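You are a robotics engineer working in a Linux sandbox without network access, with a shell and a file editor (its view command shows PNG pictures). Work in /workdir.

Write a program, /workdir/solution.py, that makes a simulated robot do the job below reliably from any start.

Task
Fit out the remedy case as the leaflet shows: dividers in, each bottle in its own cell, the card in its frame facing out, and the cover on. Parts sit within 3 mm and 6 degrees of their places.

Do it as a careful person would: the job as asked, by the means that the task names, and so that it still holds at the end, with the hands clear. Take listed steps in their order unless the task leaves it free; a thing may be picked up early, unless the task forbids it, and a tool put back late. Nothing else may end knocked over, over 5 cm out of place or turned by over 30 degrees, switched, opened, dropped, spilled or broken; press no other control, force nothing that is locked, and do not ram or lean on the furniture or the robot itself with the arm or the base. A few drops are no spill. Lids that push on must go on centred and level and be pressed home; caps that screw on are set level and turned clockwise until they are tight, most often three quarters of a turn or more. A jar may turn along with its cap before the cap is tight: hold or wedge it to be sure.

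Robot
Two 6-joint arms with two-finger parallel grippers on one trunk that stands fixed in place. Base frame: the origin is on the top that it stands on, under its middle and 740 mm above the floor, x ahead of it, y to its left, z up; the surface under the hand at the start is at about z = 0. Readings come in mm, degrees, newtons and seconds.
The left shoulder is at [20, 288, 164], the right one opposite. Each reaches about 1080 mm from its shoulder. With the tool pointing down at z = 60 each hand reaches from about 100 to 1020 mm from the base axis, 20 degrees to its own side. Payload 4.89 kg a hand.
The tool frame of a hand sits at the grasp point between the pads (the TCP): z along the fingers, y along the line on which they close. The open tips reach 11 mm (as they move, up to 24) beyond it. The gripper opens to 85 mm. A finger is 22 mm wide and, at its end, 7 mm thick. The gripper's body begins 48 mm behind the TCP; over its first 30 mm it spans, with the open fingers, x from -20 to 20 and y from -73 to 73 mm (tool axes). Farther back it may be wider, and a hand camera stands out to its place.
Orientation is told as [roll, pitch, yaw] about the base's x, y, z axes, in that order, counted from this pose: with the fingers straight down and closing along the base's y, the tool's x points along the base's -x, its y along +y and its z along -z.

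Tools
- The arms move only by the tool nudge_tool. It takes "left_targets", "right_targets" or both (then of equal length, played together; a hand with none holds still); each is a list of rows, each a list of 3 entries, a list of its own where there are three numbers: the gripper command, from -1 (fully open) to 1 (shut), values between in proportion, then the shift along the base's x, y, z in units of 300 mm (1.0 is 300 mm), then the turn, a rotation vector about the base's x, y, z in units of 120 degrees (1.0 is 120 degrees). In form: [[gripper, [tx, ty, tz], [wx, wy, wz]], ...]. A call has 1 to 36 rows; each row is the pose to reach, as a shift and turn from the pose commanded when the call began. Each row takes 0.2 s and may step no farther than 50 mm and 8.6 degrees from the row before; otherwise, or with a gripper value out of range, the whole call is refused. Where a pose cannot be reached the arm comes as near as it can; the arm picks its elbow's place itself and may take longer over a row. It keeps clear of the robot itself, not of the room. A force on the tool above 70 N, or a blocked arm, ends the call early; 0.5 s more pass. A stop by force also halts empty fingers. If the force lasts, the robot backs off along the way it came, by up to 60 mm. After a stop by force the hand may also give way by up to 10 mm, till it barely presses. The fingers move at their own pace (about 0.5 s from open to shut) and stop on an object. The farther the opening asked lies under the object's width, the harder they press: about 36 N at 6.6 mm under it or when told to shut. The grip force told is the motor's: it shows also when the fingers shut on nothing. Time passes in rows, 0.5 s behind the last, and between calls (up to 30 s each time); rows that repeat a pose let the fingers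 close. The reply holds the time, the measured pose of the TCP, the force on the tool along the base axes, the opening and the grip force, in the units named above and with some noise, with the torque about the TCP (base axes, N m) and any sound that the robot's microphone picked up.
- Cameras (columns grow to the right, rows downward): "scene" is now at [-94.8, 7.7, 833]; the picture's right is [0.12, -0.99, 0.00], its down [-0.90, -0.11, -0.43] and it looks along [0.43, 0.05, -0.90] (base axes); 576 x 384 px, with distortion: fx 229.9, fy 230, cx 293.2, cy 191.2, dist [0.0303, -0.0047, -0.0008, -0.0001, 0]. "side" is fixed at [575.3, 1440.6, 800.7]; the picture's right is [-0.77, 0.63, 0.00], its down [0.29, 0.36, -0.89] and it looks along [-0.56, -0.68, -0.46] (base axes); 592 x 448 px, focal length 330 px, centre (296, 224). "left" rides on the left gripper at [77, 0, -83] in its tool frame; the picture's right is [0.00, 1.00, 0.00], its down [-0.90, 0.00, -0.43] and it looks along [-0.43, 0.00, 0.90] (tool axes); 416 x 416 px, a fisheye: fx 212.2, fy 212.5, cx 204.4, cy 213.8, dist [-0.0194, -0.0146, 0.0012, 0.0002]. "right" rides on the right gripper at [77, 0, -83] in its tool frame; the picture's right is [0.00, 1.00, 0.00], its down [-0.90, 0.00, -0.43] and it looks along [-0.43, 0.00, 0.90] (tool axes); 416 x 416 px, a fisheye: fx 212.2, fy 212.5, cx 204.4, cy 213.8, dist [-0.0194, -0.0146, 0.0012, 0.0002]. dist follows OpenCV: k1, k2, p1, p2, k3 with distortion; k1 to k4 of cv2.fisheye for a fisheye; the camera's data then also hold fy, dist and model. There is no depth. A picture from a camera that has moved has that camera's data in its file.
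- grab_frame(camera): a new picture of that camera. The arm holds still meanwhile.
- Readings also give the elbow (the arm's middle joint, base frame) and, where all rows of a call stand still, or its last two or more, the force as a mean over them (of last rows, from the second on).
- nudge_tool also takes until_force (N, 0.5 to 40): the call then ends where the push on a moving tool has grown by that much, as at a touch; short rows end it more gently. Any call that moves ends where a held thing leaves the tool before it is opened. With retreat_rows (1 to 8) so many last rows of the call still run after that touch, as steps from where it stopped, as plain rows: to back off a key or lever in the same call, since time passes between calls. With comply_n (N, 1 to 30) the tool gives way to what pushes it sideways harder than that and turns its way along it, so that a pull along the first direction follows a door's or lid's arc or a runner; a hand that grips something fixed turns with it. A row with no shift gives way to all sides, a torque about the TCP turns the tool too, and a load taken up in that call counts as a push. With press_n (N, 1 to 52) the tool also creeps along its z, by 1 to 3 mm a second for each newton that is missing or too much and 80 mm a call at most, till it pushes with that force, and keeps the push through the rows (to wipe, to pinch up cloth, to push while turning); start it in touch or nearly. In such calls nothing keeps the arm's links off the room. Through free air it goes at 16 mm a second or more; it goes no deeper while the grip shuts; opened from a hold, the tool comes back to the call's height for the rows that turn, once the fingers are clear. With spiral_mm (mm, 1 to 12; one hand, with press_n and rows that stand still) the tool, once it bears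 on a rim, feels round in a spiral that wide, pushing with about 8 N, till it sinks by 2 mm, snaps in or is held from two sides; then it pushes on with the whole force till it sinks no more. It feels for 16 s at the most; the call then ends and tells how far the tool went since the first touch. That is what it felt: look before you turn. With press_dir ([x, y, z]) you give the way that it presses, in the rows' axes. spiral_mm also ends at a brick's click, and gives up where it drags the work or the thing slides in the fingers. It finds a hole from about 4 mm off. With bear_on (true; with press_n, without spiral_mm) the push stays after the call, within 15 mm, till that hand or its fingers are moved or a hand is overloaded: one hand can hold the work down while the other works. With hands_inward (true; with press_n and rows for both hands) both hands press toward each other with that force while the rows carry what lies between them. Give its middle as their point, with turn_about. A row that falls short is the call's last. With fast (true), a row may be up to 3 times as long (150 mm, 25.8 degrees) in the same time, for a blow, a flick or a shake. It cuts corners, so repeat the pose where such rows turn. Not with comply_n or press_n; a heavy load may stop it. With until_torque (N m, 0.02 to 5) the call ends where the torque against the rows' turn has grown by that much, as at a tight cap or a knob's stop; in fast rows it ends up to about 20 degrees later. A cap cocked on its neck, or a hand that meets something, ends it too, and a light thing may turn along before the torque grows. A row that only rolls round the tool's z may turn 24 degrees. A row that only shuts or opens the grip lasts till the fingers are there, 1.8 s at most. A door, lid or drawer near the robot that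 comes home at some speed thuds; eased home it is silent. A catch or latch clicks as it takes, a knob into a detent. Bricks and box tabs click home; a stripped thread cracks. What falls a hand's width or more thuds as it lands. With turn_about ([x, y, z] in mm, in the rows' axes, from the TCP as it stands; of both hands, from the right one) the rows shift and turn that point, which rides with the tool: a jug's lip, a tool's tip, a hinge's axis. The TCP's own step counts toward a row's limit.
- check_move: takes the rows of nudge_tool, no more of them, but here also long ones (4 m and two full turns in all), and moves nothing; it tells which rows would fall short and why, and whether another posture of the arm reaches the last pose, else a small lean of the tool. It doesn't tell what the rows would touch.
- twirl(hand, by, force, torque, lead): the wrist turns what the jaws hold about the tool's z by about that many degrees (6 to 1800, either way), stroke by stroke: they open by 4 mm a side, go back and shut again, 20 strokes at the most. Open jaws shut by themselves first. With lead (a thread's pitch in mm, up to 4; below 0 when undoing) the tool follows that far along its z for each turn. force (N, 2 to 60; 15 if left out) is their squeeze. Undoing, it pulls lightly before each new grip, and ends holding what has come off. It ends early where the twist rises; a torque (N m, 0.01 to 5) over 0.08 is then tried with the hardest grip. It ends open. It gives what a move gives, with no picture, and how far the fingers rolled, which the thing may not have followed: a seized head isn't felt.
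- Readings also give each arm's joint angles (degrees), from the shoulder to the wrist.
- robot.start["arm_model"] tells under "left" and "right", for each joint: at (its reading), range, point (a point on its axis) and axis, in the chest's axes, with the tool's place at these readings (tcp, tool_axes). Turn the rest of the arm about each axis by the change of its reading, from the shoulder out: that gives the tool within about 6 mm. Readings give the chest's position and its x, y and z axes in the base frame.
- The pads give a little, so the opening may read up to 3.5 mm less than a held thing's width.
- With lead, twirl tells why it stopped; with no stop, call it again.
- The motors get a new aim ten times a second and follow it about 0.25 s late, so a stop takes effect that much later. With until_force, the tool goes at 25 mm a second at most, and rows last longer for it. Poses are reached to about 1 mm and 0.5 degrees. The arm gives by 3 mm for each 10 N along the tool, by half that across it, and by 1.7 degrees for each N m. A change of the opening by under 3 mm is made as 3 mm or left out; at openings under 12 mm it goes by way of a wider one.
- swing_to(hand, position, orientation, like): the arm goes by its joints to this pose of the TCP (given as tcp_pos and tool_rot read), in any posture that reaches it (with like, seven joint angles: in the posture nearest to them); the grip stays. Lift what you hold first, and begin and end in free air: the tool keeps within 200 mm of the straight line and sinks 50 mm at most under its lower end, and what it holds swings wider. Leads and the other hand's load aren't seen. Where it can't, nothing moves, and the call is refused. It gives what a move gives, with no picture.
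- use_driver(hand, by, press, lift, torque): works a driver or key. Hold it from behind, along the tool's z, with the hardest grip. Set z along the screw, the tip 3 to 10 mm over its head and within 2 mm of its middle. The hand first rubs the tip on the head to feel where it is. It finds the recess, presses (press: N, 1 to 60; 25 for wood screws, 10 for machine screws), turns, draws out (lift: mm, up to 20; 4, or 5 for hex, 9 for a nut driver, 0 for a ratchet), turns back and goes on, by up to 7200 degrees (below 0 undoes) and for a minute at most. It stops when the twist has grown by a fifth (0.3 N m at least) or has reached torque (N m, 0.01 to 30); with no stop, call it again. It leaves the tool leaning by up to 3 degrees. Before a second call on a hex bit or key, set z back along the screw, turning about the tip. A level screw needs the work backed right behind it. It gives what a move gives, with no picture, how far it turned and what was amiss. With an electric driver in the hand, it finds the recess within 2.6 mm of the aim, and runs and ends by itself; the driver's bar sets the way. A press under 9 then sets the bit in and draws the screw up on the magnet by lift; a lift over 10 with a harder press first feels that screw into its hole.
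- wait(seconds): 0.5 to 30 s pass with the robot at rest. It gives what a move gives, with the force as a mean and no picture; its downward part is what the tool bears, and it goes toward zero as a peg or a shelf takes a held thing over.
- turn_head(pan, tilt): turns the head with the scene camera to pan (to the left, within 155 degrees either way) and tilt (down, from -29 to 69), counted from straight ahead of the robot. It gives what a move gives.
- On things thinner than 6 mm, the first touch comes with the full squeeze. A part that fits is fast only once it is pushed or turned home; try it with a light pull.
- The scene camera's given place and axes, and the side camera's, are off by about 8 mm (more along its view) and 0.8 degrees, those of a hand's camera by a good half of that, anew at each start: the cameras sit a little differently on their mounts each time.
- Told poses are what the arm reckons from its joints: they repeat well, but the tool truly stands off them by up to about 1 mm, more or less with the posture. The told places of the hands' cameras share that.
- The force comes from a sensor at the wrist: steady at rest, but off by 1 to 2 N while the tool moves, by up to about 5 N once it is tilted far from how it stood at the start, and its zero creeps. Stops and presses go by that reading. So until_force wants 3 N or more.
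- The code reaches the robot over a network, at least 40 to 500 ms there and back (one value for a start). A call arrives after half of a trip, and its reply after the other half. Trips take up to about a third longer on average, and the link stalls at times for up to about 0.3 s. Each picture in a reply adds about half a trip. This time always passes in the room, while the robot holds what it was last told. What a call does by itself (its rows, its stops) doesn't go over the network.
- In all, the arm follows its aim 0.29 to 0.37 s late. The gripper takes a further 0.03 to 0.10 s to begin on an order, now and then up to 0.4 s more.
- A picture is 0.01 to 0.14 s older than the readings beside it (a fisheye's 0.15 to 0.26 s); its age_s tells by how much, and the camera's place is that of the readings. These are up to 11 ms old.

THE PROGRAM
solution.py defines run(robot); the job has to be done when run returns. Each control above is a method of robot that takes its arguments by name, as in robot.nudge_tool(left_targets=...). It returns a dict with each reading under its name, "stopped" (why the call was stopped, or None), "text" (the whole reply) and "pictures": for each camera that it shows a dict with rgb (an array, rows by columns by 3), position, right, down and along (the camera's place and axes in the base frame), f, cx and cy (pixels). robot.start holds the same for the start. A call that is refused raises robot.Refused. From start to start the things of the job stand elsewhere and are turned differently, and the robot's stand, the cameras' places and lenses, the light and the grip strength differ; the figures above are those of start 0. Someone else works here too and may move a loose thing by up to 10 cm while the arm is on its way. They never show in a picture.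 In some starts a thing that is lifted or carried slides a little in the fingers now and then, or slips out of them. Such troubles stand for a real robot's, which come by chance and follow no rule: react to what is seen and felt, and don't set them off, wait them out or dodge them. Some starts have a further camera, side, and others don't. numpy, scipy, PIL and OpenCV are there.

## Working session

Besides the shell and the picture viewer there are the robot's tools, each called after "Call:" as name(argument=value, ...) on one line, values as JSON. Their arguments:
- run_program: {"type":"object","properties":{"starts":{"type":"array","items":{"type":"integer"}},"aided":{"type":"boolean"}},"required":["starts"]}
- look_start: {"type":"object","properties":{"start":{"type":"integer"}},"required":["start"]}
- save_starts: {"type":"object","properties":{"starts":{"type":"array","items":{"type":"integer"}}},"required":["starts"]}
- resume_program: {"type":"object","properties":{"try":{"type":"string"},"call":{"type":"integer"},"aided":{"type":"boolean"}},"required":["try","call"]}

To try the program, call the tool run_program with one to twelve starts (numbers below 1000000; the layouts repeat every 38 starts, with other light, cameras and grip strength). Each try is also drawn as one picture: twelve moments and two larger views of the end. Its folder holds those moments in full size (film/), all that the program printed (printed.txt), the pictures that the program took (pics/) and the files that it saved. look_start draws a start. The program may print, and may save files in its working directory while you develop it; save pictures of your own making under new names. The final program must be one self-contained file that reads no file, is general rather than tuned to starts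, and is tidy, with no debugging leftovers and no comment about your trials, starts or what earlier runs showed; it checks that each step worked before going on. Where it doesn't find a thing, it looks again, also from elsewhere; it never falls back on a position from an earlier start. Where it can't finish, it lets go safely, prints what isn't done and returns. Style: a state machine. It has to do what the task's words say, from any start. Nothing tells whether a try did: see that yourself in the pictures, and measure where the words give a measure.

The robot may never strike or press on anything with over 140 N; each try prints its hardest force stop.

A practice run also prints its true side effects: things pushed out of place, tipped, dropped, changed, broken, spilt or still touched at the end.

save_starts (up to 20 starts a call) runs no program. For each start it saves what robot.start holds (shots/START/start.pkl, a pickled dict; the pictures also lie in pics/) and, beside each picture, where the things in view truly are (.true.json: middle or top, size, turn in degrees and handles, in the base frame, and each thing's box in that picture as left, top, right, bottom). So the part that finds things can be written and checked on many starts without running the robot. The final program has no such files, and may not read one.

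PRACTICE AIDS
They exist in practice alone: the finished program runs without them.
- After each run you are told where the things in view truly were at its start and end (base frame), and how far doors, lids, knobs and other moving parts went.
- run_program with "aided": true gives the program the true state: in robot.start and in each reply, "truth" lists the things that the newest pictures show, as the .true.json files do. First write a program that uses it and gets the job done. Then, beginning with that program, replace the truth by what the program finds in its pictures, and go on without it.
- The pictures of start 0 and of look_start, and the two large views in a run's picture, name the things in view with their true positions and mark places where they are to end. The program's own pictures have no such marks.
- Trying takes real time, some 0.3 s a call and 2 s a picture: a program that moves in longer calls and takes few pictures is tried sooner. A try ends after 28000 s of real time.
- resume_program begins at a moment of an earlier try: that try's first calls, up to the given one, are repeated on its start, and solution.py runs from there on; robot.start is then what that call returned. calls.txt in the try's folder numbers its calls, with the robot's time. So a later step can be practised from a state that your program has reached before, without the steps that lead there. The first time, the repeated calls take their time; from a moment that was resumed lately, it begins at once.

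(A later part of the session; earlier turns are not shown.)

```bash
cd /workdir; cat src/g_job.py
```

```text
# ---------------------------------------------------------------- the job

TRAVEL_Z = 130.0                # hand and load stay above this on their way
SAG = 40.0                      # how far a part may have slid down and still hang in the fingers
# Where the hand waits beside a part's place so that the camera sees past the part.
LOOKOUTS = {"divider": [(14, 0), (0, 0)], "cover": [(120, 0), (120, 50), (120, -50), (90, 0), (160, 0)]}
FINGER_GAP = {"divider": 17, "card": 14, "cover": 24}
BOTTLE_FINGER_GAP = 16
# How far a part may sit off in the fingers, along and about its own axes.
HOLD_FREEDOM = {"divider": (4, 0.3, 0, 0, 0, 0.3), "card": (0.4, 0.3, 0, 0, 0, 0.3), "cover": (3, 3, 0, 0, 0, 2)}
BOTTLE_HOLD_FREEDOM = (4, 0.3, 0, 0, 0, 0)
PITCHES = (0, 10, 17, 24, 31, 38, 45, -10, -20, -30)
# A lying bottle is taken at a slant (yaw, pitch), so that the hand slants the other way to stand it up.
LYING_GRIPS = ((0, -45), (0, -55), (180, 55), (0, -35))
LEAST_ROOM, AMPLE_ROOM, STAND_ROOM = 2.5, 10.0, 35.0
MOST_TRIES = 8
MOST_OFFSET = 2.1               # a bottle that is farther from the middle of its cell is set again


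class Step(Enum):
    SURVEY = auto()
    CHOOSE = auto()
    APPROACH = auto()
    SEARCH = auto()
    GRASP = auto()
    CARRY = auto()
    INSERT = auto()
    RELEASE = auto()
    CHECK = auto()
    INSPECT = auto()
    SET_ASIDE = auto()
    RECOVER = auto()
    FINISH = auto()
    DONE = auto()


def hold_on(part, yaw, pitch):
    """The pose of a hand that holds a part, in the part's frame."""
    hold = frame(yaw=yaw, pitch=pitch) @ frame(z=tip_depth(part.width) - 7)
    return raised(hold, part.tips_z + 7 * np.cos(np.radians(pitch)) + 11 * abs(np.sin(np.radians(pitch))))


def opening_for(part):
    return round(part.width + FINGER_GAP.get(part.kind, BOTTLE_FINGER_GAP))


def at_least(pose, z):
    return raised(pose, max(z - pose[2, 3], 0))


def by_rows(stages):
    """The values for each row of a move; each stage gives its number of rows and the values at its end."""
    table = np.array(stages, float)
    marks = np.cumsum(table[:, 0])
    return np.array([np.interp(np.arange(marks[-1] + 1), marks, column) for column in table.T[1:]]).T


class Job:
    def __init__(self, robot):
        self.arms = [Arm(robot, "left"), Arm(robot, "right")]
        self.scene = Scene()
        self.arm = self.arms[0]     # the arm at work
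        self.part = None            # the part that is being fitted
        self.hold = None            # the hand's pose in that part's frame
        self.goal = None            # where that part goes, in the case's frame
        self.is_direct = True       # whether it goes there without being stood somewhere else first
        self.holding = self.is_mapped = self.is_inspected = False
        self.surveys = 0

    def run(self):
        step = Step.SURVEY
        while step is not Step.DONE:
            step = getattr(self, step.name.lower())()

    # ------------------------------------------------------------ moving about

    def room(self, arm, pose, opening, but=None):
        """How far a hand at a pose, with its wrist, is from all things but one."""
        obstacles = self.scene.obstacles(but)
        room = clearance(WRIST_BODY, arm.wrist(pose), obstacles, AMPLE_ROOM) if tilt_of(pose) > 25 else AMPLE_ROOM
        return min(room, clearance(hand_body(round(opening)), pose, obstacles, AMPLE_ROOM))

    def is_passable(self, arm, pose, hold=None):
        """Whether an arm clears all things at a pose; with a hold, it has the part in its fingers."""
        part = None if hold is None else self.part
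        if part and clearance(part.body, pose @ inv(hold), self.scene.obstacles(part), AMPLE_ROOM) < LEAST_ROOM:
            return False
        bottles = [(other.body, other.pose) for other in self.scene.bottles if other.pose is not None and other is not part]
        return (arm.posture(pose)[0] > LEAST_REACH - 4 and self.room(arm, pose, part.width if part else arm.width, part) >= LEAST_ROOM
                and clearance(SHOULDER_BODY, arm.shoulder(pose), bottles) > 0)

    def ways(self, arm, start, end, hold=None, bulges=(0, 60, -60, 130)):
        for bulge in bulges:
            way = arm.arc(start, end, bulge)
            if all(self.is_passable(arm, pose, hold) for pose in way):
                yield way
            if len(way) == 1:
                break

    def lead(self, arm, goal, beyond=()):
        """Leads a hand over everything to a pose, if it can go on from there to the poses beyond."""
        hold = self.hold if self.holding and arm is self.arm else None
        height = TRAVEL_Z + (24 if hold is None else hold[2, 3])
        is_near = gap_between(arm.aim, goal) < 12 and norm(turn_between(arm.aim, goal)) < 8
        start, end = (arm.aim, goal) if is_near else (at_least(arm.aim, height), at_least(goal, height))
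        for way in self.ways(arm, start, end, hold):
            keys = [start, *thinned(way, 16), goal]
            if arm.can_follow([*keys, *beyond]):
                return arm.follow([start, *way, goal])
            meets_other_arm = arm.meets_other_arm
            if beyond and arm.can_follow(keys):
                arm.meets_other_arm = meets_other_arm
                break
        return False

    def park(self, arm, clear_of=None):
        """Lifts an arm out of the way. If asked, it turns its shoulder as far from a place as it can.

        True if it moved.
        """
        poses = [arm.parked(max(arm.side * arm.posture(arm.aim)[1], 0))]
        if clear_of is not None:
            poses = sorted(poses + [arm.parked(heading) for heading in (0, 45, 94, 130, 165)],
                           key=lambda pose: -norm(apply(arm.shoulder(pose), [140, 0, 0])[:2] - clear_of))
        for pose in poses:
            if gap_between(arm.aim, pose) < 15:
                return False
            if self.lead(arm, pose):
                return True
        return False

    def travel(self, arm, goal, beyond=()):
        """Leads a hand to a pose with the other arm out of its way."""
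        other = next(other for other in self.arms if other is not arm)
        nearest = min((pose[:2, 3] for pose in (goal, *beyond)), key=lambda place: norm(place - other.base))
        self.park(other, nearest if self.is_mapped and norm(nearest - other.base) < 300 else None)
        self.arm, arm.meets_other_arm = arm, False
        if self.lead(arm, goal, beyond):
            return True
        return arm.meets_other_arm and self.is_mapped and self.park(other, nearest) and self.lead(arm, goal, beyond)

    def snaps_from(self, arm, poses):
        return (arm.snap() for pose in poses if arm.reaches(pose) and self.travel(arm, pose))

    # ------------------------------------------------------------ getting to know the table

    def overview(self, arm, attempt):
        """Pictures of an arm's half of the table; each attempt takes them from other places."""
        near, far = (330, 110) if arm.side > 0 else (-280, -80)
        shift = (-50, 0, 50)[attempt % 3]
        return self.snaps_from(arm, [frame(330, near + shift, 330, pitch=10), frame(470, near + shift, 300),
                                     frame(470, far + shift, 300), frame(330, far + shift, 330, pitch=10)])

    def calibrate(self, arm):
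        """Learns how a camera sits on its hand from three sides of the case."""
        centre = self.scene.case[:2, 3]
        heading = arm.posture(frame(*centre))[1]
        poses = [frame(*centre, z, heading + turn) @ frame(60)
                 for turn, z in ((-100, 155), (0, 230), (100, 155), (50, 170), (-50, 170))]
        shots = list(itertools.islice(self.snaps_from(arm, poses), 3))
        if len(shots) < 2:
            return False
        views = [arm.view(shot) for shot in shots]
        fit = fit_model(views, [Solid(case_boxes())], self.scene.case, ON_TABLE, (10, 6, 3, 2, 2), (5, 5, 5, 1, 1, 1))
        if fit.quality < 0.8:
            self.scene.case = self.scene.fit_case(views).pose
            return False
        arm.mount = arm.mount @ fit.mount
        sides = [fit.pose, fit.pose @ frame(yaw=180)]
        self.scene.case = self.scene.fit_case([arm.view(shot) for shot in shots], sides, searches=(2,)).pose
        return True

    def survey(self):
        scene, shots = self.scene, []
        self.surveys += 1
        for arm in self.arms:
            own = list(self.overview(arm, self.surveys))
            arm.table_colour = np.median([picture["rgb"][40:220, 90:326] for picture, *_ in own], (0, 1, 2))
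            shots += [(arm, shot) for shot in own]
        views = [arm.view(shot) for arm, shot in shots]
        scene.leaflet = find_leaflet(views)
        scene.case = scene.fit_case(views).pose
        if not all(any(self.calibrate(arm) for _ in range(3)) for arm in self.arms[::-1]):
            return Step.SURVEY if self.surveys < 3 else Step.FINISH
        views = [arm.view(shot) for arm, shot in shots]
        scene.see_cover(views)
        scene.see_rack(views)
        scene.see_bottles(views)
        self.is_mapped = True
        return Step.CHOOSE

    def search(self):
        """Looks over the whole table again."""
        scene = self.scene
        views = [arm.view(shot) for arm in self.arms for shot in self.overview(arm, self.part.tries + 1)]
        scene.see_case(views)
        if self.part.is_bottle:
            scene.see_bottles(views, may_lie=True)
        elif self.part is scene.cover:
            scene.see_cover(views)
        elif self.part.in_rack is not None:
            scene.see_rack(views)
        return Step.CHOOSE

    # ------------------------------------------------------------ taking a part

    def choose(self):
        self.part = next((part for part in self.scene.parts if not part.fitted), None)
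        if self.part is None:
            return Step.FINISH
        if self.part is self.scene.card and not self.is_inspected:
            return Step.INSPECT
        self.part.tries += 1
        if self.part.tries > MOST_TRIES:
            return Step.FINISH
        return Step.SEARCH if self.part.pose is None else Step.APPROACH

    def last_pose(self, goal, hold):
        """The hand's pose as it lets the part go; the card has to sink the last bit by itself."""
        hand = self.scene.case @ goal @ hold
        return raised(hand, max(LINER_Z + 3 - tips_z(hand), 0)) if self.part is self.scene.card else hand

    def goals(self, arm, hold):
        """The part's possible poses in the case's frame, the best for this arm and hold first."""
        part, rated = self.part, []
        for yaw in part.home_yaws:
            goal = part.home @ frame(yaw=yaw)
            hand = self.last_pose(goal, hold)
            if arm.reaches(hand, slack=3 * self.holding):
                room = self.room(arm, hand, opening_for(part) - 4, part)
                if room >= (0.3 if self.holding else 1.8):
                    rated.append((norm(turn_between(arm.aim, hand)) / 200 + abs(arm.posture(hand)[2]) / 100 - room, goal))
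        return [goal for _, goal in sorted(rated, key=lambda entry: entry[0])]

    def stands(self, arm, hold):
        """Poses on free and handy spots of the table at which the arm can stand a bottle."""
        part = self.part
        places = grid_points(range(200, 440, 40), range(-280, 300, 40), (0,))
        for place in sorted(places, key=lambda place: norm(place - (340, arm.side * 200, 0))):
            if clearance(part.body, frame(*place), self.scene.obstacles(part), STAND_ROOM) >= STAND_ROOM:
                poses = sorted((frame(*place, yaw) for yaw in ANY_YAW), key=lambda pose: abs(arm.posture(pose @ hold)[2]))
                yield from itertools.islice((pose for pose in poses[:12:2] if arm.reaches(pose @ hold)
                                             and self.room(arm, pose @ hold, opening_for(part), part) >= AMPLE_ROOM), 1)

    def endings(self, arm, hold):
        """The best two poses at which the hand can let the part go."""
        if self.is_direct:
            return [self.last_pose(goal, hold) for goal in self.goals(arm, hold)[:2]]
        return [pose @ hold for pose in itertools.islice(self.stands(arm, hold), 2)]

    def grips(self, arm):
        """The holds by which an arm can take the part and bring it on, the best first.

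        Each comes with its cost and the hand's poses on the way.
        """
        part, queue = self.part, []
        options = LYING_GRIPS if is_lying(part.pose) else itertools.product(part.grip_yaws, (0,) if part is self.scene.cover else PITCHES)
        for index, (yaw, pitch) in enumerate(options):
            hold = hold_on(part, yaw, pitch)
            radius, _, twist = arm.posture(part.pose @ hold)
            if arm.reaches(part.pose @ hold):
                slant = index if is_lying(part.pose) else max(pitch / 8, -pitch / 4)
                cost = abs(twist) / 60 + slant + 3 * (arm is not self.arm) + max(radius - 700, 0) / 30
                heapq.heappush(queue, (cost, index, False, hold))
        while queue:
            cost, index, has_room, hold = heapq.heappop(queue)
            hand = part.pose @ hold
            if not has_room:
                room = self.room(arm, hand, opening_for(part), part)
                if room >= LEAST_ROOM:
                    heapq.heappush(queue, (cost + AMPLE_ROOM - room, index, True, hold))
                continue
            for last in self.endings(arm, hold):
                start, end = (at_least(pose, TRAVEL_Z + hold[2, 3]) for pose in (hand, last))
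                if way := next(self.ways(arm, start, end, hold, (60, 0, 130)), None):
                    yield cost, hold, [hand, start, *thinned(way), last]
                    if part.is_bottle:
                        break

    def reach_part(self, is_direct):
        """Brings a hand over the part. The arms take turns at trying a number of holds."""
        self.is_direct = is_direct
        options = {arm: self.grips(arm) for arm in self.arms}
        for count in (1, 6, 12, 25, 25):
            batches = [(list(itertools.islice(options[arm], count)), arm) for arm in self.arms]
            for batch, arm in sorted((entry for entry in batches if entry[0]), key=lambda entry: entry[0][0][0]):
                for _, self.hold, poses in batch:
                    if self.travel(arm, at_least(poses[0], TRAVEL_Z + 30), poses):
                        return True
        return False

    def approach(self):
        part, expected = self.part, self.part.pose
        if not (not is_lying(expected) and self.reach_part(True) or part.is_bottle and self.reach_part(False)):
            return Step.SEARCH
        arm, hold = self.arm, self.hold
        arm.set_opening(opening_for(part))
        views = [arm.look()]
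        if part is self.scene.card:
            beside = [arm.aim @ frame(y=side * 55) for side in (1, -1)]
            views += map(arm.view, itertools.islice(self.snaps_from(arm, beside), 1))
        if not self.scene.see_part(views, part):
            return Step.SEARCH
        if gap_between(expected, part.pose) > 10 or is_lying(expected) != is_lying(part.pose):
            return Step.CHOOSE
        if part.is_bottle and not is_lying(part.pose):
            part.pose, self.hold = frame(*part.pose[:3, 3], yaw_of(expected @ hold)), frame(yaw=-yaw_of(hold)) @ hold
        return Step.GRASP if self.room(arm, part.pose @ self.hold, arm.opening, part) >= LEAST_ROOM - 1 else Step.CHOOSE

    def rise(self):
        self.arm.follow([at_least(self.arm.aim, TRAVEL_Z + 30)])

    def is_held(self):
        return self.arm.width > min(self.part.width / 3, 3)

    def is_gripped(self):
        """Whether the fingers are as far apart as the part is wide where they should hold it."""
        return abs(self.arm.width - self.part.width + 0.5) < (1.0 if self.part.width < 6 else 4)

    def grasp(self):
        arm, part = self.arm, self.part
        hand = part.pose @ self.hold
        above = raised(hand, apply(part.pose, part.body.edges[0])[:, 2].max() + 8 - tips_z(hand))
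        if arm.follow([raised(hand, arm.aim[2, 3] - hand[2, 3]), above], 25, 0) and arm.follow([hand], 5, until_force=6):
            arm.set_opening(0)
            if self.is_gripped():
                self.holding, part.origin = True, part.pose
                self.hold = inv(part.pose) @ shifted(hand, [0, 0, arm.pose[2, 3] - hand[2, 3]])
                self.see_hold(arm.look())
                return Step.CARRY if self.is_direct else Step.SET_ASIDE
            arm.set_opening(opening_for(part))
        self.rise()
        return Step.CHOOSE

    def lift(self, extra=0):
        self.arm.follow([at_least(self.arm.aim, TRAVEL_Z + self.hold[2, 3] + extra)], step=15)

    # ------------------------------------------------------------ putting it in

    def see_hold(self, view):
        """Measures how the part sits in the fingers, given how deep it sits."""
        part, hand = self.part, self.arm.pose
        freedom = HOLD_FREEDOM.get(part.kind, BOTTLE_HOLD_FREEDOM)
        fit = fit_model([view], part.looks, hand @ inv(self.hold), freedom, (3, 2))
        if fit.quality > 0.3:
            self.hold = inv(fit.pose) @ hand
        part.pose = hand @ inv(self.hold)
        return fit.quality > 0.3

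    def hand_at(self, z, along=0.0, across=0.0, **turns):
        """The hand's pose that has the part over its place, with the middle of its foot at height z."""
        return self.scene.case @ self.goal @ frame(along, across, z - self.goal[2, 3], **turns) @ self.hold

    def foot_z(self):
        return (self.arm.pose @ inv(self.hold))[2, 3]

    def hover(self):
        """Brings the part over its place in the case."""
        for self.goal in self.goals(self.arm, self.hold):
            hand = self.hand_at(TRAVEL_Z)
            for aside in LOOKOUTS.get(self.part.kind, [(0, 0)]):
                lookout = shifted(hand, apply(frame(yaw=yaw_of(hand)), [*aside, 0]))
                if self.is_gripped() and self.travel(self.arm, lookout, [hand, self.last_pose(self.goal, self.hold)]):
                    return self.is_gripped()
        return False

    def carry(self):
        arm, scene = self.arm, self.scene
        self.lift()
        for _ in range(4):
            case = scene.case
            if not self.hover():
                break
            self.part.pose = arm.pose @ inv(self.hold)
            if not scene.see_case([arm.look()]):
                break
            if gap_between(case, scene.case) < 4:
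                return Step.INSERT
        return Step.SET_ASIDE if self.is_held() else Step.RECOVER

    def insert(self):
        part = self.part
        seated = getattr(self, "seat_bottle" if part.is_bottle else "seat_" + part.kind)()
        if not self.is_held():
            return Step.RECOVER
        if seated:
            return Step.RELEASE
        part.tries += 1
        return Step.CARRY if part.kind in ("divider", "card") and part.tries <= MOST_TRIES else Step.SET_ASIDE

    def set_down(self, place, force):
        """Lowers the part from above to a pose until it meets something; gives how high above it that was."""
        hand = place @ self.hold
        self.arm.follow([raised(hand, self.arm.aim[2, 3] - hand[2, 3])])
        heights = np.r_[np.arange(self.arm.aim[2, 3] - hand[2, 3], 6, -5), np.arange(6, -6, -1.2)]
        self.arm.follow([raised(hand, height) for height in heights], until_force=force)
        return self.arm.pose[2, 3] - hand[2, 3]

    def seat_bottle(self):
        return -4.5 < self.set_down(self.scene.case @ self.goal, 3.5) < 22

    def rest_on_rim(self, rim_z, offsets, force):
        """Sets a flat part down on the case's rim beside its place, to learn how deep it sits in the fingers.

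        A firm push also sets it level. Then the part and the case are measured again.
        """
        arm = self.arm
        for across in sorted(offsets, key=abs):
            above = self.hand_at(LINER_Z + 14, across=across)
            if self.is_passable(arm, above, self.hold) and arm.can_follow([above, raised(above, -20)]):
                break
        else:
            return False
        arm.follow([above])
        arm.follow([self.hand_at(rim_z - 12, across=across)], 1.5, until_force=force)
        if abs(self.foot_z() - rim_z) > 10 or not self.is_held():
            return False
        self.hold = inv(level(arm.pose @ inv(self.hold), rim_z)) @ arm.pose
        arm.follow([self.hand_at(LINER_Z + 5, across=across), self.hand_at(LINER_Z + 5)], 20, 2)
        view = arm.look()
        return self.see_hold(view) and self.scene.see_case([view])

    def feel_for(self, top_z, depth, shifts, force):
        """Tries the part at shifts (along, across) from its place until it goes below the rim at top_z."""
        for shift in shifts:
            self.arm.follow([at_least(self.arm.aim, self.hand_at(top_z + 3)[2, 3]), self.hand_at(top_z + 3, *shift)])
            self.arm.follow([self.hand_at(top_z - depth - 2, *shift)], 1, until_force=force)
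            if self.foot_z() < top_z - depth or not self.is_held():
                self.hold = frame(*shift) @ self.hold
                return True
        return False

    def seat_card(self):
        shifts = sorted(grid_points(np.arange(-5, 6) * 1.2, np.arange(-3, 4) * 0.55, (0,))[:, :2].tolist(),
                        key=lambda shift: np.hypot(shift[0] / 2.5, shift[1]))
        if not (self.rest_on_rim(WALL_Z, [-71 - FRAME_Y], 3) and self.feel_for(FRAME_TOP_Z, 3, shifts[:25 * self.part.tries], 3)):
            return False
        last = self.last_pose(self.goal, self.hold)
        self.arm.follow([last], 1.5, until_force=7)
        return self.arm.pose[2, 3] < last[2, 3] + 3

    def sway_down(self, stages, sway, force):
        """Eases a flat part down between its guides, swaying across so that it drops into them.

        Each stage gives its rows, the heights of the part's two ends and its shift along its length.
        """
        length = np.ptp(self.part.body.edges[0][:, 0])
        poses = []
        for row, (first, second, along) in enumerate(by_rows(stages)):
            across = sway * np.sin(row * np.pi / 4)
            poses.append(self.hand_at((first + second) / 2, along, across, pitch=np.degrees((second - first) / length)))
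        self.arm.follow(poses[:1])
        return self.arm.follow(poses[1:], settle=2, until_force=force)

    def seat_divider(self):
        """Dips one end below the wall's top and pushes it against the wall, so that the other end clears."""
        rims = apply(inv(self.goal), [(87.8, 65.8, 0), (-87.8, -65.8, 0)])[:, 1]
        if not self.rest_on_rim(LINER_Z, rims, 14):
            return False
        free = self.arm.force[2]
        stages = [(0, 50, 55, -1.5), (12, 46, 51, -1.5), (12, 42, 45.5, -1.5), (12, 36.5, 43, -1.5),
                  (4, 36, 43, 1.8), (16, 35, 35, 2.6)]
        if not self.sway_down(stages, 1.5, 8) or self.arm.force[2] - free > 2.5:
            return False
        self.scene.move_case(self.scene.case @ self.goal @ frame(2.1) @ inv(self.goal))
        for _ in range(3):
            z = self.foot_z()
            self.sway_down([(0, z + 1, z + 1, 0), (24, FLOOR_Z - 6, FLOOR_Z - 6, 0)], 0.6, 14)
            if self.foot_z() < FLOOR_Z + 2:
                return True
        return False

    def seat_cover(self):
        """Hooks one corner of the cover over the liner, draws it tight and lets the other corners down."""
        arm = self.arm
        arm.follow([self.hand_at(TRAVEL_Z - 5)])
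        arm.follow([self.hand_at(LINER_Z + 14)], 5, until_force=5)
        arm.follow([self.hand_at(LINER_Z + 12, yaw=2.5), self.hand_at(LINER_Z - 12, yaw=2.5)], 1.5, until_force=18)
        if abs(self.foot_z() - LINER_Z) > 10 or not self.is_held():
            return False
        self.hold = inv(level(arm.pose @ inv(self.hold), LINER_Z)) @ arm.pose
        self.see_hold(arm.look())
        for side in (1, -1, 1, -1):
            stages = [(0, 57, 6, 2.5, 0), (8, 49, 6, 2.5, 0), (8, 49, 6, -2, 0.8), (24, 42.5, 0, -2, 1.2), (4, 42, 0, -1, 0)]
            poses = [self.hand_at(z, side * shift, side * shift, yaw=sway * np.sin(row * np.pi / 4),
                                  pitch=side * np.degrees(dip / 180), roll=-side * np.degrees(dip / 136))
                     for row, (z, dip, shift, sway) in enumerate(by_rows(stages))]
            arm.follow([at_least(arm.aim, poses[0][2, 3]), poses[0]])
            arm.follow(poses[1:], until_force=15)
            arm.follow([raised(arm.aim, WALL_Z - 9 - self.foot_z())], 1, until_force=20)
            if self.foot_z() < WALL_Z + 1.5 or not self.is_held():
                return True
        return False

    def let_go(self):
        arm, part = self.arm, self.part
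        arm.set_opening(opening_for(part) - 4)
        self.holding = False
        arm.follow([raised(arm.aim, 8), raised(arm.aim, 24), at_least(raised(arm.aim, 34), TRAVEL_Z + 30)])

    def release(self):
        part = self.part
        part.pose, part.in_rack = self.scene.case @ self.goal, None
        self.is_inspected &= not part.is_bottle
        self.let_go()
        return Step.CHECK

    def set_aside(self):
        """Stands the part where it was taken from, or a bottle on a free spot; failing that, where it is."""
        arm, part = self.arm, self.part
        self.lift(SAG)
        places = itertools.chain([part.origin] * self.is_direct, self.stands(arm, self.hold) if part.is_bottle else [])
        for place in itertools.islice(places, 12):
            hand = place @ self.hold
            if not self.is_held() or self.travel(arm, at_least(hand, arm.aim[2, 3]), [hand]):
                break
        else:
            place = raised(arm.pose @ inv(self.hold), part.origin[2, 3] - self.foot_z())
        if not self.is_held():
            return Step.RECOVER
        self.set_down(place, 4)
        part.pose = place
        self.let_go()
        return Step.SEARCH if self.is_direct else Step.CHOOSE

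    def recover(self):
        """The part has slipped out of the fingers."""
        self.holding, self.part.pose = False, None
        self.arm.set_opening(opening_for(self.part))
        self.rise()
        return Step.CHOOSE

    # ------------------------------------------------------------ checking

    def press_top(self, z, force):
        """Comes down on the part with shut fingers, no lower than z; gives the height that the tips reached."""
        arm = self.arm
        start = arm.aim
        arm.set_opening(0)
        arm.follow([raised(start, min(z + 18 - tips_z(start), 0))])
        arm.follow([raised(start, z - tips_z(start))], 1.5, until_force=force)
        reached = tips_z(arm.pose)
        arm.follow([raised(start, 10)])
        return reached

    def is_card_home(self):
        card, top = self.part, FRAME_FLOOR_Z + CARD_HEIGHT
        if self.press_top(top + 1.8, 5) > top + 3:
            return False
        poses = [level(card.pose, TRAVEL_Z + 30) @ frame(0, -out, 0, 90 + turn)
                 for out in (30, 70, 0) for turn in (0, 40, -40, 80, -80)]
        band = apply(card.home, grid_points(range(-20, 21, 4), (-1,), (35, 37, 39)))
        for arm in sorted(self.arms, key=lambda arm: arm is not self.arm):
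            for view in map(arm.view, self.snaps_from(arm, poses)):
                self.scene.see_case([view])
                greenness, share = view.mean_over("is green", apply(self.scene.case, band))
                if share > 0.5:
                    card.pose = self.scene.case @ card.home @ frame(yaw=0 if greenness > 0.15 else 180)
                    return greenness > 0.15
        return True

    def is_cover_home(self):
        top = WALL_Z + KNOB_TOP
        return abs(self.press_top(top - 8, 25) - top) < 2

    def check(self):
        part, scene = self.part, self.scene
        if part is scene.cover:
            part.fitted = self.is_cover_home()
        elif part is scene.card:
            part.fitted = self.is_card_home()
        else:
            view = self.arm.look()
            part.fitted = scene.see_case([view]) and scene.offset_in_case([view], part) < 4
        return Step.CHOOSE

    def inspect(self):
        """Measures all bottles from two sides, and takes up again those that are off."""
        arm, scene = self.arm, self.scene
        heading = arm.posture(scene.case)[1]
        poses = [frame(*scene.case[:2, 3], 190, heading + turn) @ frame(60) for turn in (90, -90, 0, 140, -140)]
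        views = [arm.view(shot) for shot in itertools.islice(self.snaps_from(arm, poses), 2)]
        if views and scene.see_case(views):
            for part in scene.bottles:
                part.fitted = scene.offset_in_case(views, part) < (MOST_OFFSET if part.tries < 3 else 3)
        self.is_inspected = True
        return Step.CHOOSE

    def finish(self):
        for arm in self.arms:
            self.park(arm)
        missing = [part.name for part in self.scene.parts if not part.fitted]
        print("Not done: " + ", ".join(missing) if missing else "The case is fitted out.")
        return Step.DONE


def run(robot):
    Job(robot).run()
```

```bash
cd /workdir; cat src/e_arm.py src/f_scene.py
```

```text
# ---------------------------------------------------------------- the arms

WRIST_OFFSET, LEAST_REACH, MOST_REACH, MOST_TWIST = 134.0, 226.0, 860.0, 166.0
ROW_SHIFT, ROW_TURN, CALL_ROWS = 45.0, 8.0, 36
SWING_X = 490.0
# The shoulder swings round the arm's base low enough to catch a bottle; x points from the base to it.
SHOULDER_BODY = Solid([(108, 166, -48, 48, 80, 95), (96, 171, -58, 58, 95, 230), (96, 178, -30, 30, 95, 230)])
# The links between the hand and the forearm; they dip when the hand slants. y points to the forearm.
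WRIST_BODY = Solid([(-165, 42, -42, 42, -42, 42), (-142, -58, -42, 195, -42, 42)])


def subdivide(poses, shift, turn=ROW_TURN):
    """The poses after the first, with more in between so that no step is longer than given."""
    steps = []
    for start, end in zip(poses, poses[1:]):
        count = int(np.ceil(max(gap_between(start, end) / shift, norm(turn_between(start, end)) / turn, 0.1)))
        steps += [blend(start, end, (index + 1) / count) for index in range(count)]
    return steps


def thinned(poses, count=12):
    """No more than so many of the poses, with the last among them."""
    return poses[::-1][::len(poses) // count + 1][::-1]


class Arm:
    def __init__(self, robot, name):
        self.robot, self.name, self.side = robot, name, 1 if name == "left" else -1
        shoulder = robot.start["arm_model"][name]["point"][0]
        self.base = (robot.start["chest position"] + np.array(shoulder) @ robot.start["chest axes"])[:2]
        self.read(robot.start)
        self.aim = self.pose          # the pose that it was last told to take
        self.opening = FULLY_OPEN     # the opening that it was last told to take
        self.meets_other_arm = False  # whether that ruled out the move that was last checked
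        self.mount, self.camera_offsets, self.table_colour = np.eye(4), [], None

    def read(self, reply):
        roll, pitch, yaw = reply[f"{self.name}_tool_rot"]
        self.pose = frame(*reply[f"{self.name}_tcp_pos"], yaw, pitch, roll)
        self.force = np.array(reply.get(f"{self.name}_mean force", reply[f"{self.name}_contact_force"]))
        self.torque = np.array(reply[f"{self.name}_wrist_torque"])
        self.width = reply[f"{self.name}_grip_width"]

    def posture(self, pose):
        """The wrist's distance from the arm's base, the arm's heading and the last joint's twist."""
        wrist = apply(pose, [0, 0, WRIST_HEIGHT])[:2] - self.base
        radius = norm(wrist)
        heading = np.degrees(np.arctan2(wrist[1], wrist[0]) + self.side * np.arcsin(min(WRIST_OFFSET / radius, 1)))
        return radius, heading, wrap(yaw_of(pose) - heading)

    def reaches(self, pose, slack=0):
        radius, _, twist = self.posture(pose)
        return LEAST_REACH - slack < radius < MOST_REACH + slack and abs(twist) < MOST_TWIST + slack - tilt_of(pose) / 3

    def shoulder(self, pose):
        return frame(*self.base, 0, self.posture(pose)[1] - self.side * 90)

    def wrist(self, pose):
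        across = apply(frame(yaw=self.posture(pose)[1]), [0, 1, 0])
        outward = unit(np.cross(across, pose[:3, 2]))
        wrist = frame(*apply(pose, [0, 0, WRIST_HEIGHT]))
        wrist[:3, :3] = np.c_[outward, self.side * across, self.side * np.cross(outward, across)]
        return wrist

    def parked(self, heading):
        """A pose with the hand high up and the arm swung outward by the heading."""
        return frame(*self.base, 600, self.side * heading) @ frame(390, -self.side * WRIST_OFFSET)

    def arc(self, start, end, bulge):
        """A way round the arm's base that keeps the last joint in its range.

        It bulges along x, but keeps away from the wall behind the table.
        """
        def coordinates(pose):
            x, y = pose[:2, 3] - self.base
            roll, pitch, _ = Rotation.from_matrix(pose[:3, :3]).as_euler("xyz", degrees=True)
            return np.array([np.hypot(x, y), np.arctan2(y, x), pose[2, 3], sum(self.posture(pose)[1:]), pitch, roll])

        first, last = coordinates(start), coordinates(end)
        count = int(max(gap_between(start, end) / 40, abs(last[3] - first[3]) / 7.5)) + 1
        poses, most_x = [], max(start[0, 3], end[0, 3], SWING_X)
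        for share in np.arange(1, count) / count:
            radius, bearing, *rest = first + share * (last - first)
            x, y = self.base + radius * np.array([np.cos(bearing), np.sin(bearing)])
            poses.append(frame(min(x + bulge * np.sin(np.pi * share), most_x), y, *rest))
        return poses + [end]

    def turns_to(self, poses):
        """The turns from the aim to these poses, counting on beyond a half turn."""
        turns = [np.zeros(3)]
        for pose in poses:
            turn = turn_between(self.aim, pose)
            turns.append(min(turn, turn - 360 * unit(turn), key=lambda option: norm(option - turns[-1])))
        return np.array(turns[1:])

    def targets(self, poses):
        grip = 1 - 2 * self.opening / FULLY_OPEN
        return {f"{self.name}_targets": [[grip, ((pose[:3, 3] - self.aim[:3, 3]) / 300).tolist(), (turn / 120).tolist()]
                                         for pose, turn in zip(poses, self.turns_to(poses))]}

    def can_follow(self, poses):
        """Asks the robot whether it can take these poses in turn without meeting itself."""
        try:
            reply = self.robot.check_move(**self.targets(poses))
        except self.robot.Refused:
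            return False
        self.meets_other_arm = "other arm" in reply["text"]
        return f"{self.name} hand would fall short" not in reply

    def follow(self, poses, step=ROW_SHIFT, settle=1, **options):
        """Leads the hand through the poses. False if it was stopped or fell short."""
        rows = subdivide([self.aim, *poses], step) + [poses[-1]] * settle
        while rows:
            too_long = norm(np.diff(self.turns_to(rows[:CALL_ROWS]), axis=0), axis=1) > ROW_TURN + 0.5
            count = np.argmax(np.r_[too_long, True]) + 1
            batch, rows = rows[:count], rows[count:]
            reply = self.robot.nudge_tool(**self.targets(batch), **options)
            self.read(reply)
            miss = max(gap_between(self.pose, batch[-1]), 2 * norm(turn_between(self.pose, batch[-1])))
            if reply["stopped"] or miss > 5:
                self.aim = self.pose
                return False
            self.aim = batch[-1]
        if not options:
            self.aim = blend(self.aim, self.pose, 0.3 if miss < 1.2 else 1.0)
        return True

    def set_opening(self, opening):
        self.opening = float(np.clip(opening, 0, FULLY_OPEN))
        self.read(self.robot.nudge_tool(**self.targets([self.aim] * 3)))

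    def snap(self):
        """A picture, with the camera's pose as told and the fingers that stand in it."""
        reply = self.robot.grab_frame(camera=self.name)
        picture = reply["pictures"][self.name]
        camera = frame(*picture["position"])
        camera[:3, :3] = Rotation.from_matrix(np.array([picture[axis] for axis in ("right", "down", "along")]).T).as_matrix()
        self.camera_offsets.append(camera[:3, 3] - apply(self.pose, CAMERA_PLACE))
        return picture, shifted(camera, -np.mean(self.camera_offsets, 0)), [(finger_screen(self.width), self.pose)]

    def view(self, shot):
        picture, camera, screens = shot
        return View(picture, camera @ self.mount, screens, self.table_colour)

    def look(self):
        return self.view(self.snap())


# ---------------------------------------------------------------- what stands where

ROBOT_BODY = [(Lathe([(48, 0, 110)]), frame()), (Solid([(-100, 76, -24, 24, 100, 120)]), frame()),
              (Lathe([(26, 0, 760)]), frame(-5, 0, 100, pitch=-7)),
              (Lathe([(80, 0, 240)]), frame(60, 420)), (Lathe([(80, 0, 240)]), frame(60, -420))]


def level(pose, z):
    return frame(*pose[:2, 3], z, yaw_of(pose))


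def covers(pose, place, half_x, half_y):
    """Whether a place lies over the rectangle round a pose."""
    return pose is not None and (abs(apply(inv(pose), place)[:2]) < (half_x, half_y)).all()


def aligned(pose, reference):
    """The pose, or the same after a half turn, whichever is turned more like the reference."""
    return pose if abs(wrap(yaw_of(pose) - yaw_of(reference))) < 90 else pose @ frame(yaw=180)


class Scene:
    """The poses of all things as last seen; None for those whose place isn't known."""

    def __init__(self):
        self.parts = make_parts()
        self.bottles = [part for part in self.parts if part.is_bottle]
        self.card, self.cover = self.parts[-2:]
        self.case = self.rack = self.leaflet = None

    def obstacles(self, but=None):
        things = [(CASE_BODY, self.case), (RACK_BODY, self.rack), (LEAFLET_BODY, self.leaflet)]
        things += [(part.body, part.pose) for part in self.parts if part is not but]
        return ROBOT_BODY + [(body, pose) for body, pose in things if pose is not None]

    def screened(self, view, hidden):
        """The view, knowing of the things that may stand in front of the hidden parts."""
        things = [(part.body, part.pose) for part in self.parts if part.pose is not None and part not in hidden]
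        if self.case is not None and all(part.is_bottle for part in hidden) and hidden:
            things.append((CASE_BLOCK, self.case))
        near = [(body, pose) for body, pose in things + ROBOT_BODY[:3] if norm(pose[:2, 3] - view.origin[:2]) < 330]
        return view.behind(near + [(LEAFLET_BODY, self.leaflet)])

    def is_free(self, place):
        """Whether a loose part could stand there on the table."""
        at_leaflet = self.leaflet is not None and covers(frame(*self.leaflet[:3, 3]) @ frame(200), place, 205, LEAFLET_WIDTH / 2)
        return (on_work_area(place) and norm(place[:2]) > 55 and not at_leaflet
                and not covers(self.case, place, 104, 82))

    def move_case(self, pose):
        if self.case is not None:
            for part in self.parts:
                if part.fitted:
                    part.pose = pose @ inv(self.case) @ part.pose
        self.case = pose

    def fit_case(self, views, guesses=None, **options):
        """Fits the case to the pictures; without guesses it is looked for all over them."""
        dividers = [part for part in self.parts if part.fitted and part.kind == "divider"]
        model = Solid(case_boxes() + [box for part in dividers for box in moved_boxes(part.boxes, part.home)])
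        views = [self.screened(view, dividers) for view in views]
        if guesses is None:
            guesses = [guess if self.case is None else aligned(guess, self.case) for guess in guess_case(views)]
        return best_fit(views, [model], guesses, **options)

    def see_case(self, views):
        """Measures the case, and looks for it if it isn't where it was."""
        fits = [] if self.case is None else [self.fit_case(views, [self.case], searches=(5, 2, 2))]
        if not fits or fits[0].quality < 0.6:
            fits += [self.fit_case(views, [fit.pose]) for fit in fits] + [self.fit_case(views)]
        fit = max(fits, key=lambda fit: fit.merit)
        if fit.merit > 0.42:
            self.move_case(fit.pose)
        return fit.merit > 0.42

    def see_rack(self, views):
        """Measures the rack by the parts that stand in it, and looks for it if it has been moved."""
        racked = [part for part in self.parts if part.in_rack is not None]
        model = Solid(RACK_BOXES + [box for part in racked for box in moved_boxes(part.boxes, part.in_rack)])
        views = [self.screened(view, racked) for view in views]
        known = [] if self.rack is None else [self.rack]
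        fit = best_fit(views, [model], known)
        if fit.quality < 0.55:
            bars = [(part.body.low.min(), part.body.high[:, 0].max(), *[part.in_rack[1, 3]] * 2) for part in racked]
            guesses = [guess for guess in guess_by_bars(views, bars, RACK_Z + DIVIDER_HEIGHT, 6) if self.is_free(guess[:3, 3])]
            if known:
                guesses = [guess for guess in guesses if gap_between(guess, self.rack) < 160
                           and abs(wrap(yaw_of(guess) - yaw_of(self.rack))) < 60]
            fit = best_fit(views, [model], known + guesses)
        if fit.quality > 0.35:
            self.rack = fit.pose
            for part in racked:
                part.pose = self.rack @ part.in_rack
        return fit.quality > 0.35

    def see_cover(self, views):
        cover = self.cover
        views = [self.screened(view, [cover]) for view in views]
        fits = [find_cover(views, cover, 0, self.is_free)]
        if cover.origin is not None:
            fits.append(find_cover(views, cover, LINER_Z - 3, lambda place: covers(self.case, place, 80, 60)))
        fit = max(fits, key=lambda fit: fit.merit)
        cover.pose = None if fit.quality < 0.3 else fit.pose if cover.pose is None else aligned(fit.pose, cover.pose)
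        return cover.pose is not None

    def is_vacant(self, place, part=None):
        """Whether a bottle could stand there, with all other things where they are known to be."""
        others = [other.pose[:2, 3] for other in self.bottles if other.pose is not None and other is not part]
        return (self.is_free(place) and not covers(self.cover.pose, place, 100, 78)
                and all(norm(place[:2] - other) > 28 for other in others))

    def see_bottles(self, views, may_lie=False):
        """Looks for the bottles whose places aren't known."""
        views = [self.screened(view, []) for view in views]
        for colour in COLOURS:
            missing = [part for part in self.bottles if part.colour == colour and part.pose is None]
            if missing:
                found = spot_bottles(views, colour, [part.kind for part in missing], self.is_vacant, may_lie=may_lie)
                for part in missing:
                    part.pose = found.get(part.kind)

    def follow_bottles(self, view, centre):
        """Keeps up with the loose bottles round a pose, should one of them have been moved."""
        for part in self.bottles:
            if part.fitted or part.pose is None or gap_between(part.pose, centre) > 160:
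                continue
            if match_bottle(self.screened(view, [part]), part.body, part.pose, 4)[0] < 0.3:
                def allowed(place):
                    return norm(place[:2] - part.pose[:2, 3]) < 130 and self.is_vacant(place, part)

                part.pose = spot_bottles([view], part.colour, [part.kind], allowed, 7).get(part.kind, part.pose)

    def see_bottle(self, view, part):
        """Measures a bottle from close by, making sure of its kind."""
        view = self.screened(view, [part])
        matches = {kind: slide_bottle(view, Lathe(profile, part.colour), part.pose) for kind, profile in PROFILES.items()}
        kind = max(matches, key=lambda name: matches[name][0])
        agreement, pose = matches[kind]
        if kind != part.kind or agreement < 0.3:
            part.pose = None
        if agreement >= 0.3:
            owner = next(other for other in self.bottles if other.kind == kind and other.colour == part.colour)
            if not owner.fitted:
                freedom = (0, 3, 3, 3, 0, 0) if is_lying(pose) else (5, 5, 0, 0, 0, 0)
                owner.pose = fit_model([view], owner.looks, pose, freedom, (3, 2)).pose
        return part.pose is not None

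    def see_part(self, views, part):
        """Measures a part before it is taken; the first view is from right above it."""
        self.follow_bottles(views[0], part.pose)
        if part.is_bottle:
            return self.see_bottle(views[0], part)
        if part is self.cover:
            return self.see_cover(views)
        if part.in_rack is not None and not self.see_rack(views):
            return False
        lean = 0 if part.origin is None else 8
        fit = fit_model([self.screened(view, [part]) for view in views], part.looks, part.pose, (3, 3, 0, lean, 0, 1.5))
        part.pose = level(fit.pose, part.pose[2, 3])
        return fit.quality > 0.4

    def offset_in_case(self, views, part):
        """How far a bottle or divider is from its place in the case; infinity if it isn't seen there."""
        views = [self.screened(view, [part]) for view in views]
        pose = home = self.case @ part.home
        if part.is_bottle:
            agreement, pose = max((slide_bottle(view, part.body, home, (5, 2)) for view in views), key=lambda match: match[0])
        fit = fit_model(views, part.looks, pose, (3, 3, 0, 0, 0, 0), (3, 2))
        if (agreement if part.is_bottle else fit.quality) < 0.4:
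            part.pose = None
            return np.inf
        part.pose = fit.pose
        return gap_between(home, fit.pose)
```

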